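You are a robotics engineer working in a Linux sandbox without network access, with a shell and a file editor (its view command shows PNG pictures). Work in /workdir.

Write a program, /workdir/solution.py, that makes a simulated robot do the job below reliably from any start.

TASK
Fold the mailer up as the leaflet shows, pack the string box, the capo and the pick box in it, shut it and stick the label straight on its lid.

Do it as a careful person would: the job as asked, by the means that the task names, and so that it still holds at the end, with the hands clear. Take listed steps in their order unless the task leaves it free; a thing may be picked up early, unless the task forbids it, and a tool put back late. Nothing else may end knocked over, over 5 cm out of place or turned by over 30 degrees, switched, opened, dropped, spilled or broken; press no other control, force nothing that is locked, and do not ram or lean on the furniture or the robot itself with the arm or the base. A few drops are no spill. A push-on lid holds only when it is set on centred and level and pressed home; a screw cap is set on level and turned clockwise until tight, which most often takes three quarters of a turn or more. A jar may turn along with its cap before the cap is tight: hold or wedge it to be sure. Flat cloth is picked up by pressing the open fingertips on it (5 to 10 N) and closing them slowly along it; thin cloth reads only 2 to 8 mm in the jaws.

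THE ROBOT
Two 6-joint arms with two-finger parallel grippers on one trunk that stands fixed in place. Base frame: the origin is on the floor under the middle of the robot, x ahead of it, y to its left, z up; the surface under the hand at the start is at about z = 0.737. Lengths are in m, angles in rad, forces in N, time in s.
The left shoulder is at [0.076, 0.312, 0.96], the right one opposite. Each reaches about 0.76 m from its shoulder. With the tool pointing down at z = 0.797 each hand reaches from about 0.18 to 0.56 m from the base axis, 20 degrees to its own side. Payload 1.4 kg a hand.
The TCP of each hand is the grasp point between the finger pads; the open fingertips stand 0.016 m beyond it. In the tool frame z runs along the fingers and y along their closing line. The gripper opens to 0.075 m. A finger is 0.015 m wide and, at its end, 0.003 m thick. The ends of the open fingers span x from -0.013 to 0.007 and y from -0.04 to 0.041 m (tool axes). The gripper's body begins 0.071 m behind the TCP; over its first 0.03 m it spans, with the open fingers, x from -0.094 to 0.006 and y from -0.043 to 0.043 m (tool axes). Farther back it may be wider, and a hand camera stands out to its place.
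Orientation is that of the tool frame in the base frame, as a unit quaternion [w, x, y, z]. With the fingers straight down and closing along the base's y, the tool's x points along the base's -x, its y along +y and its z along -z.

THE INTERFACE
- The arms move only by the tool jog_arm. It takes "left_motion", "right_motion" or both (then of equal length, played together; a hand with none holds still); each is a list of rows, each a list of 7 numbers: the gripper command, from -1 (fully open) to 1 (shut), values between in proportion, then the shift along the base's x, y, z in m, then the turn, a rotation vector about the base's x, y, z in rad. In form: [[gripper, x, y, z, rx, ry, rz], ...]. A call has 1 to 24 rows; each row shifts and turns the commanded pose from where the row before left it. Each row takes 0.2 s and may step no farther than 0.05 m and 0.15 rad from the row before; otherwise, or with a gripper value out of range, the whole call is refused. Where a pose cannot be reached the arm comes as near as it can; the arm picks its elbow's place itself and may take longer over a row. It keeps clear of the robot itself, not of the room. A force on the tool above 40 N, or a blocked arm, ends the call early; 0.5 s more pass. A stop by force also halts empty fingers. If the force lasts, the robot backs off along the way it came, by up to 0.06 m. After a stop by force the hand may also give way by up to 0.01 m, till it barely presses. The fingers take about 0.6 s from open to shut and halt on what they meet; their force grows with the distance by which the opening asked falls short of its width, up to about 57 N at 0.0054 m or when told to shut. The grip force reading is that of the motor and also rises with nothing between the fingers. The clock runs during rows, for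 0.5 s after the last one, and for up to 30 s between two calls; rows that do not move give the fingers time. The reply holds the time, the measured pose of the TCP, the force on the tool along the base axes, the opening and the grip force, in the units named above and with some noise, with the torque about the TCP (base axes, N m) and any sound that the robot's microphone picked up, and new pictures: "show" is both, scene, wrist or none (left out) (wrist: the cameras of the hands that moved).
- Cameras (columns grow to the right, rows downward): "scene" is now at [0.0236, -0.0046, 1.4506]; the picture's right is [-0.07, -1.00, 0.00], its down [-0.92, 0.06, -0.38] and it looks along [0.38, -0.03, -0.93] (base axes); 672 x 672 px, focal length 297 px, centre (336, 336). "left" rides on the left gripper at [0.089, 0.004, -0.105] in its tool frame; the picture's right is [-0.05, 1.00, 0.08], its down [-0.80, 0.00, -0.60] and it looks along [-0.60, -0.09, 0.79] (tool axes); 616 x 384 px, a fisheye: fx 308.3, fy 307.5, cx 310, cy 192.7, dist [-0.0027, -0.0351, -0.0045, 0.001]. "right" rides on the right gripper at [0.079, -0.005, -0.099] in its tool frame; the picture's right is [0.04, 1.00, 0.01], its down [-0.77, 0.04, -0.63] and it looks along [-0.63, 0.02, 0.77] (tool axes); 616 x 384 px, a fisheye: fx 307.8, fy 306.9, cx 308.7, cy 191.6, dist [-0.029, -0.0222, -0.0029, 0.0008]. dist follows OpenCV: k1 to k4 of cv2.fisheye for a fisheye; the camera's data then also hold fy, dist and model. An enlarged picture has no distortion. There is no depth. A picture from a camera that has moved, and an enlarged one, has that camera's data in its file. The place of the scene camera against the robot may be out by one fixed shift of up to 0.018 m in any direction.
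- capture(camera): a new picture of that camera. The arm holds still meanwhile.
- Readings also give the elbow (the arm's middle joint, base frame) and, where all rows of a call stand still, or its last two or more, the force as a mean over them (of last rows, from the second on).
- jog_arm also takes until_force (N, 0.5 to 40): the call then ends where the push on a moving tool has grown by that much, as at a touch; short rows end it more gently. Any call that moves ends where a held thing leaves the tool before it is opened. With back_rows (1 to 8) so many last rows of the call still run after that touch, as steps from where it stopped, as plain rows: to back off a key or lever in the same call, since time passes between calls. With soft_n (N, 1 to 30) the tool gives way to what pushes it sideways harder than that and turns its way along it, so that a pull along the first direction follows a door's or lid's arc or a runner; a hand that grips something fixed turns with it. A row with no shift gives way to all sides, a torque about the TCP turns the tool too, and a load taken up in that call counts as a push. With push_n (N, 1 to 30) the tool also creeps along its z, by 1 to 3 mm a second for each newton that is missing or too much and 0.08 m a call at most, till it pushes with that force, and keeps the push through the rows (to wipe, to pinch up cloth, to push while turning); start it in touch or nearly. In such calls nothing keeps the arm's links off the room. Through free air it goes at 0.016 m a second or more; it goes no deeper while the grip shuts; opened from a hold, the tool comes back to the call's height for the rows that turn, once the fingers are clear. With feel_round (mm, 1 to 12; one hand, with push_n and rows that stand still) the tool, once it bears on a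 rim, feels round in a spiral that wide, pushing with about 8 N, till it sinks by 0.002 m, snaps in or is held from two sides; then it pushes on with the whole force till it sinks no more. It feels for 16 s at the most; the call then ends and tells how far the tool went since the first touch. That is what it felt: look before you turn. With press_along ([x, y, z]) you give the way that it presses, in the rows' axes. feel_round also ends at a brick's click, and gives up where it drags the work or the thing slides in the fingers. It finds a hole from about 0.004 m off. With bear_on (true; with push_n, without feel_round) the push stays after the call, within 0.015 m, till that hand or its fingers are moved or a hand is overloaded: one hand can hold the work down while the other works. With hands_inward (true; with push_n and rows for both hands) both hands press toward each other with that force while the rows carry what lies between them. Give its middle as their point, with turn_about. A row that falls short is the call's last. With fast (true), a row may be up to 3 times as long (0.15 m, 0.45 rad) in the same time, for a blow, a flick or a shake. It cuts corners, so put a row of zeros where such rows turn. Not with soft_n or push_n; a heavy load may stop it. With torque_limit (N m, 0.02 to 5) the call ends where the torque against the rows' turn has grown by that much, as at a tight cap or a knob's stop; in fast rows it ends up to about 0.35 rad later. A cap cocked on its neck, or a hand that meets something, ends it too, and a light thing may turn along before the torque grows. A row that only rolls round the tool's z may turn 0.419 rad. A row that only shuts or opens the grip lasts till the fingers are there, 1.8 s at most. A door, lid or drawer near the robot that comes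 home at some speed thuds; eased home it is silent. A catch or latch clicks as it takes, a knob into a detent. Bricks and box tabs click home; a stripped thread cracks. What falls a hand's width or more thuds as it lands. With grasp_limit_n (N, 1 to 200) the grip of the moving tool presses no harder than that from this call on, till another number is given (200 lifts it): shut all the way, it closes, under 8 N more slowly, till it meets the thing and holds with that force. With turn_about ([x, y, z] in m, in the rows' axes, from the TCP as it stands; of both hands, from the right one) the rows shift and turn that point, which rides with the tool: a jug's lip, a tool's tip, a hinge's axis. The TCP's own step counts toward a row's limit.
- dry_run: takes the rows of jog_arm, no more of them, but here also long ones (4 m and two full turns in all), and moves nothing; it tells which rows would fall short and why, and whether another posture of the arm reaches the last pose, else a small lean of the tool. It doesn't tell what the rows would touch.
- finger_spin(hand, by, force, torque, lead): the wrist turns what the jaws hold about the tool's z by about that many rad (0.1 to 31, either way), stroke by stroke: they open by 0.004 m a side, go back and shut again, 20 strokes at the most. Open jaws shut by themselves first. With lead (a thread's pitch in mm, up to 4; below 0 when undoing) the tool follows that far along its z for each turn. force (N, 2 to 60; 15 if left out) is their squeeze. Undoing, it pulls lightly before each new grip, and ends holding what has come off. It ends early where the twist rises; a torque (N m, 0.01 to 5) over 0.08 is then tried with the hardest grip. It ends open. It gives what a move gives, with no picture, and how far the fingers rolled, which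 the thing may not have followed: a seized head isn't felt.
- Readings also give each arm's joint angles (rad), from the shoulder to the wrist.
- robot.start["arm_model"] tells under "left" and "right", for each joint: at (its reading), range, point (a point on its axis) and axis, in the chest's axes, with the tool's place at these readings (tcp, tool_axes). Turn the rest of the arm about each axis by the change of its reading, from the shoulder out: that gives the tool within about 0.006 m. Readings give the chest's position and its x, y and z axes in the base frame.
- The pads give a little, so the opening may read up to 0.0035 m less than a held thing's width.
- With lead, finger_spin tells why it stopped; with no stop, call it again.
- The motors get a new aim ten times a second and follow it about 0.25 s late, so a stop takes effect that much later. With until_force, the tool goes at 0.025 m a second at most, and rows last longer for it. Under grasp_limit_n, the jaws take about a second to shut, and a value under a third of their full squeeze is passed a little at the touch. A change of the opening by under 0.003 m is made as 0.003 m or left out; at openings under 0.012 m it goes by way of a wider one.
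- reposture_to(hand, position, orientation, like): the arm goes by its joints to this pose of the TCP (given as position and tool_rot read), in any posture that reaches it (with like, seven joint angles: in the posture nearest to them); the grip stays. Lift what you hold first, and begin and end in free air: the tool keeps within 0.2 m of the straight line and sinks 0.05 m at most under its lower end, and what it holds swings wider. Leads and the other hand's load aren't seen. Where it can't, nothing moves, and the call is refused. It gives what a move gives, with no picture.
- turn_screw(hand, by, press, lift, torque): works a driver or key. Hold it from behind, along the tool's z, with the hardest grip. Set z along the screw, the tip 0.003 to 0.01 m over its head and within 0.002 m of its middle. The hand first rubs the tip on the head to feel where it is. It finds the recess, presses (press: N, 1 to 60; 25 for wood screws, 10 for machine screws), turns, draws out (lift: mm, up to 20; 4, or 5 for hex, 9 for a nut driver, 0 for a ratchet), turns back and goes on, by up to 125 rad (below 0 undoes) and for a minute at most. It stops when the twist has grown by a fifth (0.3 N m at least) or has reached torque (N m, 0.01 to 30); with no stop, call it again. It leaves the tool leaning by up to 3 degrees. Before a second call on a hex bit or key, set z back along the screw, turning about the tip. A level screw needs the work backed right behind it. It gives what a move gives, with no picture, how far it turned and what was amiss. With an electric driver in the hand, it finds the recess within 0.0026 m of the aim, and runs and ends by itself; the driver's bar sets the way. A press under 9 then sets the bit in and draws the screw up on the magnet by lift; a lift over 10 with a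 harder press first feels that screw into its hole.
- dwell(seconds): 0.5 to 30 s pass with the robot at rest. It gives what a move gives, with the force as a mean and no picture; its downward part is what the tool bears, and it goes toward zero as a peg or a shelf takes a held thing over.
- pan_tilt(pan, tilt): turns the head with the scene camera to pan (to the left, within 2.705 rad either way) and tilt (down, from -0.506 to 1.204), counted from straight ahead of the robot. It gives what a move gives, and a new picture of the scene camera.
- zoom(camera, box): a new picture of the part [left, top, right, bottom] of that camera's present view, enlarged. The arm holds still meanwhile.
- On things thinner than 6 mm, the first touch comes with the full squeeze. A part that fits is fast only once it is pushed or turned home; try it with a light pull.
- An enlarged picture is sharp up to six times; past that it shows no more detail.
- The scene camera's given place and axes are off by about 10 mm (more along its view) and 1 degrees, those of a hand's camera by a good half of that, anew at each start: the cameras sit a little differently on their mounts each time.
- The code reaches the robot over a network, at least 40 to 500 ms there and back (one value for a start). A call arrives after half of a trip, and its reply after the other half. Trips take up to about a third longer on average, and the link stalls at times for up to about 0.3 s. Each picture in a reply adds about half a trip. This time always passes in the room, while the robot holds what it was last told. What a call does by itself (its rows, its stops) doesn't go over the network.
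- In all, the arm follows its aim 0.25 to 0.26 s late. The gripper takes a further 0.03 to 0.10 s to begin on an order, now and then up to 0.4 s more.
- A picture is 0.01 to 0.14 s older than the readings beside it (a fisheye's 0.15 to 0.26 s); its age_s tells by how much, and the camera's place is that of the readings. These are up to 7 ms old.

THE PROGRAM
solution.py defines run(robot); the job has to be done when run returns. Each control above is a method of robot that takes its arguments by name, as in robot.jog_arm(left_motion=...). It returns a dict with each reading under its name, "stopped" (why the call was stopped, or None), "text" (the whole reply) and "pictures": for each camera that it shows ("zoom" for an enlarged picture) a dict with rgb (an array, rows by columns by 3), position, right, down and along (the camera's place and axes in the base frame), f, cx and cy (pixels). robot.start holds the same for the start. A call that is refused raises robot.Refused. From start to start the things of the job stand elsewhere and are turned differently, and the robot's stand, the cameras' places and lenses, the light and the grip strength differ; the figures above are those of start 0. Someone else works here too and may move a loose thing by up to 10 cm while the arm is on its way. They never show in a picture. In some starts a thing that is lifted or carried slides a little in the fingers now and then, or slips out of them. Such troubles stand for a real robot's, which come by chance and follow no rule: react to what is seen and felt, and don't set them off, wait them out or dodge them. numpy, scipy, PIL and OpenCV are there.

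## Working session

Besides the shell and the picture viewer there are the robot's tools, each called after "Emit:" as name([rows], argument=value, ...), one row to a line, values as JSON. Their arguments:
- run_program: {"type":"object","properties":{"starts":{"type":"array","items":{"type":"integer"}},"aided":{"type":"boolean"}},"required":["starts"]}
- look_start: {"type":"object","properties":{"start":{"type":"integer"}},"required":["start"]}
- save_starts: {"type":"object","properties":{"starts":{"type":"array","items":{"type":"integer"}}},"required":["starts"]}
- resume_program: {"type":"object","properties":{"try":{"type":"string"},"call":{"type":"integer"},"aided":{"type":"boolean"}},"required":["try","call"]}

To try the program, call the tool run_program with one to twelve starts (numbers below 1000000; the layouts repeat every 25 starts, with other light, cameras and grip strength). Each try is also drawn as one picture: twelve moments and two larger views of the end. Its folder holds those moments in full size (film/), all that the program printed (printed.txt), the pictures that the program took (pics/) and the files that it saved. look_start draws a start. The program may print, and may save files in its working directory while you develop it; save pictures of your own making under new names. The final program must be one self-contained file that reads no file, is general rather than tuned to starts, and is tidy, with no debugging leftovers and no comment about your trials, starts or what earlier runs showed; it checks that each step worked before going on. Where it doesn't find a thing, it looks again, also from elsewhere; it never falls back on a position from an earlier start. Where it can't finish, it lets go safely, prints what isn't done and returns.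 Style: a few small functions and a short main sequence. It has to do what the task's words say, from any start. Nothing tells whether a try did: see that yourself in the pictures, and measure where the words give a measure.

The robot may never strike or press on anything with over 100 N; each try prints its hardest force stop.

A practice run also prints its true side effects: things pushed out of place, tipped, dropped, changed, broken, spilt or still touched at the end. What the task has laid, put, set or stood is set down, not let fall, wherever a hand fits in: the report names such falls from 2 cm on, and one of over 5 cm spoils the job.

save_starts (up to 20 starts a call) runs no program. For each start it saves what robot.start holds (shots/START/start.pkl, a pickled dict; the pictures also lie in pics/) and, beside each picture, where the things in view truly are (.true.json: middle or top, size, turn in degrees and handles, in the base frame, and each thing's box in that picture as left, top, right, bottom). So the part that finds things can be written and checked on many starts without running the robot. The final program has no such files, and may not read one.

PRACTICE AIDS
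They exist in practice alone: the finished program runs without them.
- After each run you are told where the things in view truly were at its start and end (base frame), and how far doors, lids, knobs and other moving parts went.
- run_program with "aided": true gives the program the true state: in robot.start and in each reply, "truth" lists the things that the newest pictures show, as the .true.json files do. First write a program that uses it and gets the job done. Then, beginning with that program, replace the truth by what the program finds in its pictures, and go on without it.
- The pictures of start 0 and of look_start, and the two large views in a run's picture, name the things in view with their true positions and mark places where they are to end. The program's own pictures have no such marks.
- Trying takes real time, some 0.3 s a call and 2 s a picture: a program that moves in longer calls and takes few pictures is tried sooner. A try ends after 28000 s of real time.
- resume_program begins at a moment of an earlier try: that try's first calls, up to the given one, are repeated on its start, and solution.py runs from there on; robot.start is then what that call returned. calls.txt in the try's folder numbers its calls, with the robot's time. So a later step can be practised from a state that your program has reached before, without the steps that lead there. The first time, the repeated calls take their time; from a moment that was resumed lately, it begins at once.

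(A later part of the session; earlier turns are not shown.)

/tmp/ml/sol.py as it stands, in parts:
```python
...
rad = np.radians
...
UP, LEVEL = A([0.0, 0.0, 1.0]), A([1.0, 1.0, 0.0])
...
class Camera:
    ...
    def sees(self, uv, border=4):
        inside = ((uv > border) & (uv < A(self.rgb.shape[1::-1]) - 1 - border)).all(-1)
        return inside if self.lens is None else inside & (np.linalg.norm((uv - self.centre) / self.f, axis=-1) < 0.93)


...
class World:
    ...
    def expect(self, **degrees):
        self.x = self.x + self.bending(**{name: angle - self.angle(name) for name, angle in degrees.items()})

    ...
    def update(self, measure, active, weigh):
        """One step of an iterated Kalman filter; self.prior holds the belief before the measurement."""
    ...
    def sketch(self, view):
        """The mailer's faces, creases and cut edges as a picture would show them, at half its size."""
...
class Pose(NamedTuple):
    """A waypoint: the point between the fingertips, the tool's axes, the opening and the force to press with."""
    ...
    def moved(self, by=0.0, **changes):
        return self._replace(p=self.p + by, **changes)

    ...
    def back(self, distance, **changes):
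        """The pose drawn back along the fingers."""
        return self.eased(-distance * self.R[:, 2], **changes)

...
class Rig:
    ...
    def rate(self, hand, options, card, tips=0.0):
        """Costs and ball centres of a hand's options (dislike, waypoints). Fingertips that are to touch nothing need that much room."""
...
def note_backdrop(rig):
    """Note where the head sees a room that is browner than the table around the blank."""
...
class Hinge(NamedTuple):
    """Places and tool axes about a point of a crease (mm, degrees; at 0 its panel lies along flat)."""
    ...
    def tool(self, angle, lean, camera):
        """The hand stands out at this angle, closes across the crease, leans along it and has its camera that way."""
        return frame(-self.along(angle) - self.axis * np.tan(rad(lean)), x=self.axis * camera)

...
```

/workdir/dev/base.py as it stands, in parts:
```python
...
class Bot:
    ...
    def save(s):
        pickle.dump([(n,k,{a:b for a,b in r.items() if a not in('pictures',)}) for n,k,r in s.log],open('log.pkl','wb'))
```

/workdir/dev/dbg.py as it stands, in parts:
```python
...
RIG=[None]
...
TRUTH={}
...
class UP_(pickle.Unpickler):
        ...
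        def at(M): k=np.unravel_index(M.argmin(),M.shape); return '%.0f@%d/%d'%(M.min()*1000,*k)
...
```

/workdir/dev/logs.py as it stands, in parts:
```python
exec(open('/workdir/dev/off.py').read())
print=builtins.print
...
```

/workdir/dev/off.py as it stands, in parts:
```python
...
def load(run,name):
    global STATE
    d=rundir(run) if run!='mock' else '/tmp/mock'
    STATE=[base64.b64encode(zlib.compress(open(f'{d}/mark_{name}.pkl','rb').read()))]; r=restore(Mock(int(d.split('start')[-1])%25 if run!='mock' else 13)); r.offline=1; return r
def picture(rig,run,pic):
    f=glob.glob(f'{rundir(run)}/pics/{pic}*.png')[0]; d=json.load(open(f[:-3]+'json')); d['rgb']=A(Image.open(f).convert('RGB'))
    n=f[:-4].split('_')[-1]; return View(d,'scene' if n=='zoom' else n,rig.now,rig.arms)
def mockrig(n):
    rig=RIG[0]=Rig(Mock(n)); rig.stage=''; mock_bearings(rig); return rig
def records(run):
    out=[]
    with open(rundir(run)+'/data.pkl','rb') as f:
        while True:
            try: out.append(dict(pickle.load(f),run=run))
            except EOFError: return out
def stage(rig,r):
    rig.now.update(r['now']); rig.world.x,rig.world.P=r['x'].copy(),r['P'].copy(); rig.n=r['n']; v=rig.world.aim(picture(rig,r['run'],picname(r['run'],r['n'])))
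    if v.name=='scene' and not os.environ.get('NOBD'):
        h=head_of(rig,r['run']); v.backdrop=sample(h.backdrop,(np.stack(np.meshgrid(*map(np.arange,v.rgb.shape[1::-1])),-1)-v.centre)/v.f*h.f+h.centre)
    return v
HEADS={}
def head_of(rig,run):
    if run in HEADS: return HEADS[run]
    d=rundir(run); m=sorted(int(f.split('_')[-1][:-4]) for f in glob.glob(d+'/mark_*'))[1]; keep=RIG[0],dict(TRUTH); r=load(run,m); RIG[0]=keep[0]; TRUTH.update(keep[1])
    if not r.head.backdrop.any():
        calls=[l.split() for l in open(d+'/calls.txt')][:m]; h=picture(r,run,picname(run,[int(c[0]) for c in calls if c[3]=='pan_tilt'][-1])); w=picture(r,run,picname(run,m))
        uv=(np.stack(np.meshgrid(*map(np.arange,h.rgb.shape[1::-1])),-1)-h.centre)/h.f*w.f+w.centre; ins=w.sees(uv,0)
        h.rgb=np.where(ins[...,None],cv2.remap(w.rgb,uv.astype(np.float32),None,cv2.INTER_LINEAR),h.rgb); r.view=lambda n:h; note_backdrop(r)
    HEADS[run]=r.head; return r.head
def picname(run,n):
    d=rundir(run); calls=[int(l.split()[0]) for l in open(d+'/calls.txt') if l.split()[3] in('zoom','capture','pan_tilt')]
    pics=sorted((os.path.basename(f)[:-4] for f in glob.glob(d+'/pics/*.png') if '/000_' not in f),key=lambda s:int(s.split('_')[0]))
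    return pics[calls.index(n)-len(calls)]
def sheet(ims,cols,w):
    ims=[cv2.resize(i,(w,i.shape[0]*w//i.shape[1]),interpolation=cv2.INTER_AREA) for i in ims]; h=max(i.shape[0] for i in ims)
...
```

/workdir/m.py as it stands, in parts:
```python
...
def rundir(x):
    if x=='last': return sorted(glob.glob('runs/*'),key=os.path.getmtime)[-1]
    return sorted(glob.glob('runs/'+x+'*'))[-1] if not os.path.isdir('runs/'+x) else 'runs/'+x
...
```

View /tmp/a.png

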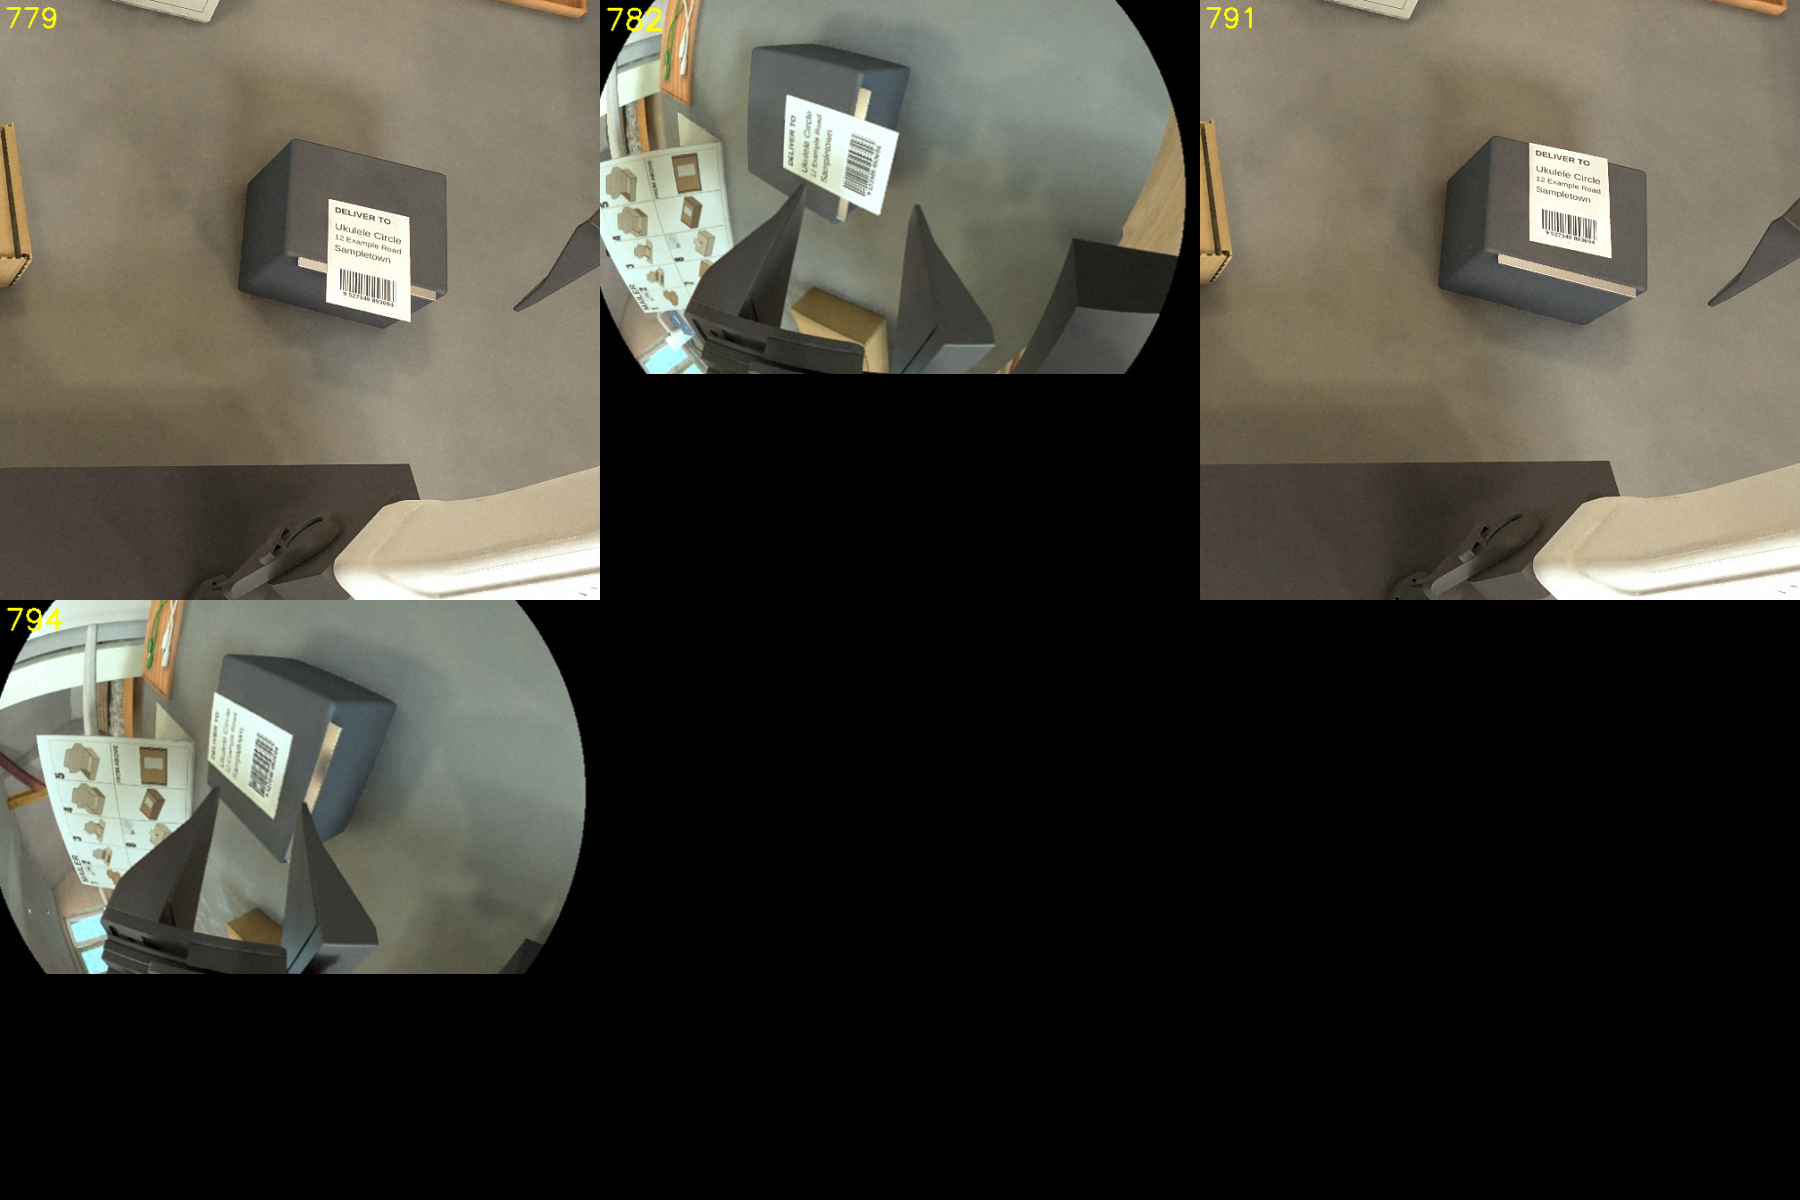

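```bash
cd /workdir && cat > /tmp/q12.py <<'E'
exec(open('/workdir/dev/logs.py').read())
import io,contextlib
leans=(-48,-36,-24,-12,0,12,24,36,48)
for n in range(25):
    with contextlib.redirect_stdout(io.StringIO()): rig=mockrig(n)
    label=rig.obstacles.pop('label'); feeder=rig.obstacles.pop('feeder')
    edge = Hinge(label.middle - 0.025 * label.axes[:, 0], label.axes[:, 1], -label.axes[:, 0])
    out=[]
    for cam in (-1,1):
      for angle in (25,35,42,49):
        o=[]
        for lean in leans:
            grip = Pose(edge.at(5, 35), edge.tool(angle, lean, cam)); ready = grip.moved(gap=0.062 * np.sin(rad(angle)))
            o.append((0,[ready.back(0.04), ready.back(0.003),grip,grip.moved(UP*.1)]))
        c=rig.rate(RIGHT,o,[-UP])[0]
        out.append((cam,angle,c))
    if out[1][2][4]>3:
        print(n,label.middle.round(2).tolist())
        for cam,a,c in out:
            if c.min()<30: print('    ',cam,a,' '.join('%4.0f'%min(x,999) for x in c))
E
python3 /tmp/q12.py
```

```text
4 [0.33, -0.48, 0.82]
     -1 42  999  999  999  999  999  999   20   11    8
     -1 49  999  999  999  999  999   17    2    0    0
10 [0.43, -0.4, 0.82]
     -1 25  999  999  999  999  999  999  999    2    0
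     -1 35  999  999  999    2    5    3    0    0    0
     -1 42  999  999  999    0    0    0    0    0    0
     -1 49  999  999  999    0    0    0    0    0    0
     1 25  999  999    5  999  999  999  999  999  999
     1 35  999  999    0    0    0    4    5    2    4
     1 42  999  999    0    0    0    0    0    0    4
     1 49  999  999    0    0    0    0    0    0    4
11 [0.39, -0.41, 0.81]
     -1 25  999  999  999  999  999  999  999  999    7
     -1 35  999  999  999  999  999  999    8    2    0
     -1 42  999  999  999    4    6    3    0    0    0
     -1 49  999  999  999    0    0    0    0    0    0
     1 35  999  999  999  999  999  999  999    8  999
     1 42  999  999    6    2    2    6    5    1  999
     1 49  999  999    0    0    0    0    0    0  999
17 [0.45, -0.31, 0.81]
     -1 25  999  999  999  999  999  999  999    0    0
     -1 35  999  999    1    5    3    0    0    0    0
     -1 42  999  999    0    0    0    0    0    0    0
     -1 49  999  999    0    0    0    0    0    0    0
     1 25  999   13  999  999  999  999  999  999  999
     1 35  999  999    0    0    3    5    2    6  999
     1 42  999  999    0    0    0    0    0    6  999
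     1 49  999  999    0    0    0    0    0    6  999
23 [0.39, -0.45, 0.81]
     -1 25  999  999  999  999  999  999  999  999    9
     -1 35  999  999  999  999  999  999   13    4    0
     -1 42  999  999  999    1    6    4    0    0    0
     -1 49  999  999  999    1    0    0    0    0    0
     1 35  999  999   10  999  999  999  999  999   10
     1 42  999  999    1    5    2    5    6    2    7
     1 49  999  999    0    0    0    0    0    0    6
24 [0.43, -0.33, 0.82]
     -1 25  999  999  999  999  999  999  999    0    0
     -1 35  999  999    3  999  999    2    0    0    0
     -1 42  999  999    0    1    1    0    0    0    0
     -1 49  999  999    0    0    0    0    0    0    0
     1 35  999  999    0    0    6  999    6    6  999
     1 42  999  999    0    0    0    2    0    6  999
     1 49  999  999    0    0    0    0    0    5  999
```

```bash
cd /workdir && sed -n '/def close_view/,/def at(/p' src/e_*.py; for r in 118_start0 119_start4 120_start71; do m=$(ls runs/$r | grep mark_ | sed 's/mark_//;s/.pkl//' | sort -n | sed -n 2p); echo $r $m; sed -n "$((m-12)),${m}p" runs/$r/calls.txt | awk '{printf "%s:%s ",$1,$4}'; echo; done; cat dev/variants.py | head -30; free -m
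```

```text
    def close_view(self, centre, half):
        """An enlarged picture of the scene around a point."""
        head = self.head
        head.p, head.R = head.told
        uv, size = head.project(centre), head.f[0] * half / ((centre - head.p) @ head.R[:, 2])
        corner = np.clip(uv - size, 0, A(head.rgb.shape[1::-1]) - 1 - 2 * size).astype(int)
        box = left, top, right, bottom = [int(n) for n in (*corner, *(corner + int(2 * size)))]
        view = View(self.call("zoom", camera="scene", box=box)["pictures"]["zoom"], "scene", self.now, self.arms)
        view.backdrop = cv2.resize(head.backdrop[top:bottom, left:right], view.rgb.shape[1::-1])
        return self.world.aim(view)

    def turn_head(self, pan, tilt):
        self.head = View(self.call("pan_tilt", pan=pan, tilt=tilt)["pictures"]["scene"], "scene", self.now, self.arms)
        return self.head

    # Places and ways in the mailer's frame (mm, degrees).

    def at(self, u, v, w=0):
118_start0 77
65:capture 66:jog_arm 67:zoom 68:jog_arm 69:zoom 70:jog_arm 71:zoom 72:jog_arm 73:zoom 74:jog_arm 75:zoom 76:zoom 77:zoom 
119_start4 75
63:zoom 64:dwell 65:capture 66:jog_arm 67:zoom 68:jog_arm 69:zoom 70:jog_arm 71:zoom 72:jog_arm 73:zoom 74:zoom 75:zoom 
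120_start71 71
59:jog_arm 60:dwell 61:capture 62:jog_arm 63:zoom 64:dwell 65:capture 66:zoom 67:zoom 68:zoom 69:zoom 70:zoom 71:zoom 
def V(): pass
def C(k=.3,slope=2.5,pc=95,top=1):
    def clues(self):
        brown, light = self.cues[0] - self.backdrop, np.log(cv2.GaussianBlur(self.rgb.astype(np.float32), (0, 0), 0.8) + 20)
        glare = np.exp(2 * np.clip(light[..., 0] - np.percentile(light[..., 0], 35) - 0.2, 0, 0.4))
        table,most=np.percentile(brown,(40,pc)); c0=min(most-table,top)
        card = ((brown - table) * glare + self.backdrop / 2)/c0 - k
        card = np.clip(card * slope, -0.5, 0.5) * np.interp(self.backdrop, (0.2, 0.28), (1, 0))
        fine = cv2.GaussianBlur(np.abs(light - cv2.GaussianBlur(light, (0, 0), 2)).sum(2), (0, 0), 1.8) + 1e-3
        fine = np.log(fine / np.median(fine))
        clues = np.stack([card, np.clip(fine - 0.5, -0.5, 0.7), np.clip(fine - 1.4, -1, 1.6)], -1).astype(np.float32)
        return cv2.resize(clues, None, fx=0.5, fy=0.5, interpolation=cv2.INTER_AREA)
    View.clues=cached_property(clues); View.clues.__set_name__(View,'clues')
               total        used        free      shared  buff/cache   available
Mem:            3984         399        2970          13         875        3584
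Swap:              0           0           0
```

```bash
cd /workdir && python3 - <<'E'
import re
s=open('dev/off.py').read()
a=s.index('def head_of'); b=s.index('def picname')
s=s[:a]+'''def head_of(rig,run):
    if run in HEADS: return HEADS[run]
    d=rundir(run); m=sorted(int(f.split('_')[-1][:-4]) for f in glob.glob(d+'/mark_*'))[1]; keep=RIG[0],dict(TRUTH); r=load(run,m); RIG[0]=keep[0]; TRUTH.update(keep[1])
    calls=[l.split() for l in open(d+'/calls.txt')][:m]
    ref=picname(run,[int(c[0]) for c in calls if c[3]=='capture'][-1])
    if 'scene' in ref: h=picture(r,run,ref)
    else:
        h=picture(r,run,picname(run,[int(c[0]) for c in calls if c[3]=='pan_tilt'][-1])); w=picture(r,run,picname(run,m))
        uv=(np.stack(np.meshgrid(*map(np.arange,h.rgb.shape[1::-1])),-1)-h.centre)/h.f*w.f+w.centre; ins=w.sees(uv,0)
        h.rgb=np.where(ins[...,None],cv2.remap(w.rgb,uv.astype(np.float32),None,cv2.INTER_LINEAR),h.rgb)
    r.view=lambda n:h; h.blank=cv2.resize(r.world.sketch(h)[..., 0], h.rgb.shape[1::-1]); note_backdrop(r)
    HEADS.clear(); HEADS[run]=r.head; return r.head
'''+s[b:]
open('dev/off.py','w').write(s)
E
cat > dev/seg.py <<'E'
exec(open('/workdir/dev/logs.py').read())
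out=[]
for d in sorted(glob.glob('/workdir/runs/11[89]_start*')+glob.glob('/workdir/runs/120_start*')):
    run=d.split('/')[-1]
    try: R=[r for r in records(run) if r['searches'] is not None]
    except Exception: continue
    if not R: continue
    rig=load(run,0); w=rig.world; h=head_of(rig,run); items=[]
    for r in R[::max(1,len(R)//7)]:
        v=stage(rig,r); w.x=r['after'].copy(); m=r['box']; w.x[w.PLACE]=[*m['centre'][:2],rad(m['yaw'])]
        if 'lid' not in r['stage'] and 'label' not in r['stage']: w.expect(lid=0,tuck=0,wingL=0,wingR=0)
        w.expect(**r['angles'])
        uv=((np.stack(np.meshgrid(*[np.arange(336)*2+.5]*2),-1)-v.centre)/v.f*h.f+h.centre).astype(np.float32)
        items.append(dict(n=r['n'],rgb=cv2.resize(v.rgb,(336,336),interpolation=cv2.INTER_AREA),uv=uv[[0,-1],[0,-1]],mask=w.sketch(v)[...,0]>0))
    out.append(dict(run=run,head=h.rgb,blank=h.blank,items=items))
pickle.dump(out,open('/tmp/seg.pkl','wb')); print(len(out),sum(len(o['items']) for o in out))
E
time python3 dev/seg.py
```

```text
33 277
real	0m34.124s
user	0m32.034s
sys	0m1.559s
```

```bash
cd /workdir && cat > dev/seg2.py <<'E'
import pickle,numpy as np,cv2,sys
from PIL import Image
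D=pickle.load(open('/tmp/seg.pkl','rb'))
disc=lambda w:cv2.getStructuringElement(cv2.MORPH_ELLIPSE,(int(w)|1,)*2)
def crop(im,uv):
    g=np.stack(np.meshgrid(np.linspace(uv[0,0],uv[1,0],336),np.linspace(uv[0,1],uv[1,1],336)),-1).astype(np.float32); return cv2.remap(im,g,None,cv2.INTER_LINEAR,borderMode=cv2.BORDER_REPLICATE)
L=lambda rgb,s=.5:np.log(cv2.GaussianBlur(rgb.astype(np.float32),(0,0),s)+8)
def prep(o):
    near,around=(cv2.dilate(o['blank'],disc(w))>0 for w in (11,31)); l=L(o['head'],.7); br=l[...,0]-l[...,2]
    o['old']=cv2.morphologyEx(np.maximum(cv2.GaussianBlur(br,(0,0),1)-np.median(br[around&~near]),0)*~near,cv2.MORPH_CLOSE,disc(21))
    near=cv2.dilate(o['blank'],disc(5))>0
    o['bg']=cv2.inpaint(o['head'],near.astype(np.uint8),5,cv2.INPAINT_TELEA); o['card']=np.median(l[o['blank']>250],0); o['table']=np.median(l[around&~near],0)
def old(o,i):
    l=L(i['rgb']); bd=crop(o['old'],i['uv']); brown=l[...,0]-l[...,2]-bd; light=np.log(i['rgb'][...,0]+20.)
    glare=np.exp(2*np.clip(light-np.percentile(light,35)-.2,0,.4)); t,b=np.percentile(brown,(40,95))
    return np.clip(2.5*((brown-t)*glare+bd/2)/(b-t)-.7,-.5,.5)*np.interp(bd,(.2,.28),(1,0))
for o in D: prep(o)
def rate(f,show=0):
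    R=[]
    for o in D:
        for i in o['items']:
            c=f(o,i); m=i['mask'].astype(np.uint8); ins=(cv2.erode(m,disc(5))>0)&(cv2.erode(m,disc(41))==0); outs=(cv2.dilate(m,disc(5))==0)&(cv2.dilate(m,disc(61))>0)
            R.append((c[ins].mean(),c[outs].mean(),np.maximum(-c[ins],0).mean()*2,np.maximum(c[outs],0).mean()*2,o,i))
    M=np.array([r[:4] for r in R]); print(f.__name__,'mean',M.mean(0).round(3),'p95 wrong',np.percentile(M[:,2:],95,axis=0).round(3),'max',M[:,2:].max(0).round(2))
    return [R[k][4:] for k in np.argsort(-M[:,2:].sum(1))]
def show(items,fs,n=6):
    seen=set(); cols=[]
    for o,i in items:
        if o['run'] in seen or len(cols)>=n: continue
        seen.add(o['run']); im=i['rgb'].copy(); cv2.putText(im,f"{o['run']} {i['n']}",(3,15),0,.5,(255,255,0),1)
        cols.append(np.vstack([im]+[np.uint8(np.clip(f(o,i)+.5,0,1)*255)[...,None].repeat(3,2) for f in fs]))
    W=np.hstack(cols); Image.fromarray(cv2.resize(W,None,fx=.8,fy=.8,interpolation=cv2.INTER_AREA)).save('/tmp/a.png')
def chroma(l): return l-l.mean(-1,keepdims=True)
def new(o,i,k=.42):
    c,b,card=chroma(L(i['rgb'])),chroma(L(crop(o['bg'],i['uv']))),chroma(o['card'])
    d=card-b; n=(d**2).sum(-1)
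    return np.clip(2.5*(((c-b)*d).sum(-1)-k*n)/(n+.003),-.5,.5)
if __name__=='__main__':
    a=rate(old); b=rate(new); show(a,[old,new])
E
python3 dev/seg2.py
```

```text
old mean [ 0.484 -0.378  0.005  0.054] p95 wrong [0.023 0.152] max [0.14 0.61]
new mean [ 0.475 -0.446  0.01   0.029] p95 wrong [0.038 0.094] max [0.18 0.3 ]
```

View /tmp/a.png

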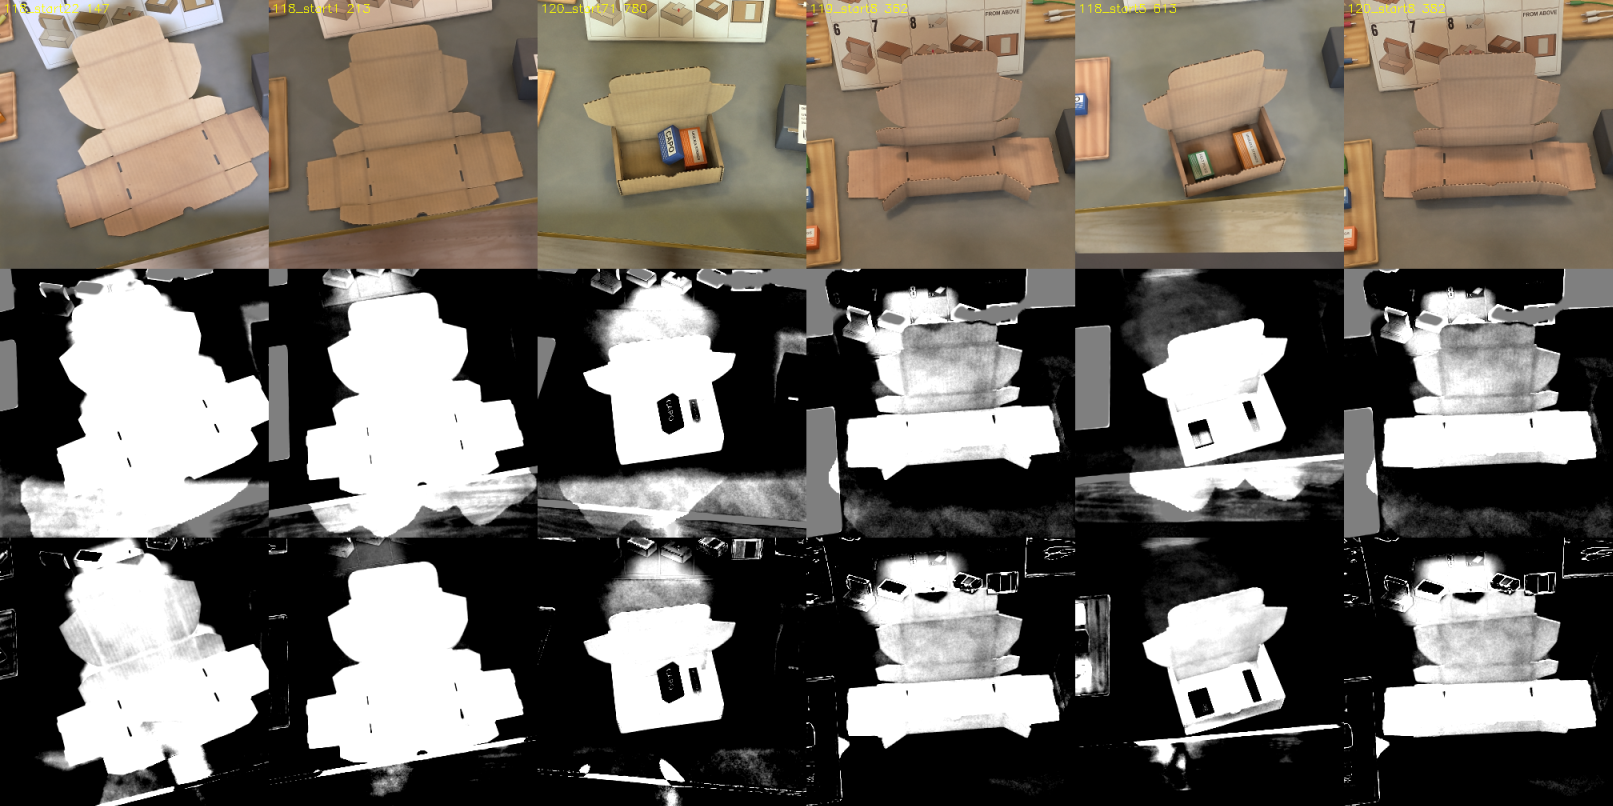

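```bash
cd /workdir && cat > /tmp/s3.py <<'E'
import sys; sys.path.insert(0,'dev')
from seg2 import *
def mk(k,dark,light,slope=2.5,e=.003):
    def f(o,i):
        l,b=L(i['rgb']),L(crop(o['bg'],i['uv'])); d=chroma(o['card']-b); n=(d**2).sum(-1); dl=(l-b).mean(-1)
        want=(o['card']-b).mean(-1)
        x=dl-np.minimum(want,0)
        return np.clip(slope*(((l-b)*d).sum(-1)+(dark*np.clip(x,-.4,0)+light*np.clip(dl,0,.4)-k)*n)/(n+e),-.5,.5)
    f.__name__=f'k{k} d{dark} l{light} e{e}'; return f
for a in ((.42,0,0),(.5,0,0),(.42,.5,0),(.35,1,0),(.42,1,0),(.42,1,.5),(.5,.5,.7),(.5,1,1),(.42,1.5,.5)): r=rate(mk(*a))
f=mk(.45,1,.7); show(rate(f),[old,f])
E
python3 /tmp/s3.py
```

```text
k0.42 d0 l0 e0.003 mean [ 0.475 -0.446  0.01   0.029] p95 wrong [0.038 0.094] max [0.18 0.3 ]
k0.5 d0 l0 e0.003 mean [ 0.452 -0.462  0.015  0.02 ] p95 wrong [0.061 0.063] max [0.2  0.21]
k0.42 d0.5 l0 e0.003 mean [ 0.465 -0.455  0.013  0.024] p95 wrong [0.046 0.077] max [0.18 0.29]
k0.35 d1 l0 e0.003 mean [ 0.464 -0.448  0.016  0.029] p95 wrong [0.06  0.099] max [0.22 0.32]
k0.42 d1 l0 e0.003 mean [ 0.444 -0.46   0.024  0.021] p95 wrong [0.093 0.071] max [0.28 0.29]
k0.42 d1 l0.5 e0.003 mean [ 0.449 -0.459  0.023  0.022] p95 wrong [0.089 0.072] max [0.28 0.33]
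k0.5 d0.5 l0.7 e0.003 mean [ 0.45  -0.466  0.018  0.018] p95 wrong [0.07  0.054] max [0.25 0.33]
k0.5 d1 l1 e0.003 mean [ 0.424 -0.469  0.036  0.017] p95 wrong [0.15 0.05] max [0.34 0.33]
k0.42 d1.5 l0.5 e0.003 mean [ 0.419 -0.463  0.046  0.02 ] p95 wrong [0.174 0.064] max [0.44 0.33]
k0.45 d1 l0.7 e0.003 mean [ 0.441 -0.463  0.027  0.02 ] p95 wrong [0.108 0.061] max [0.3  0.33]
```

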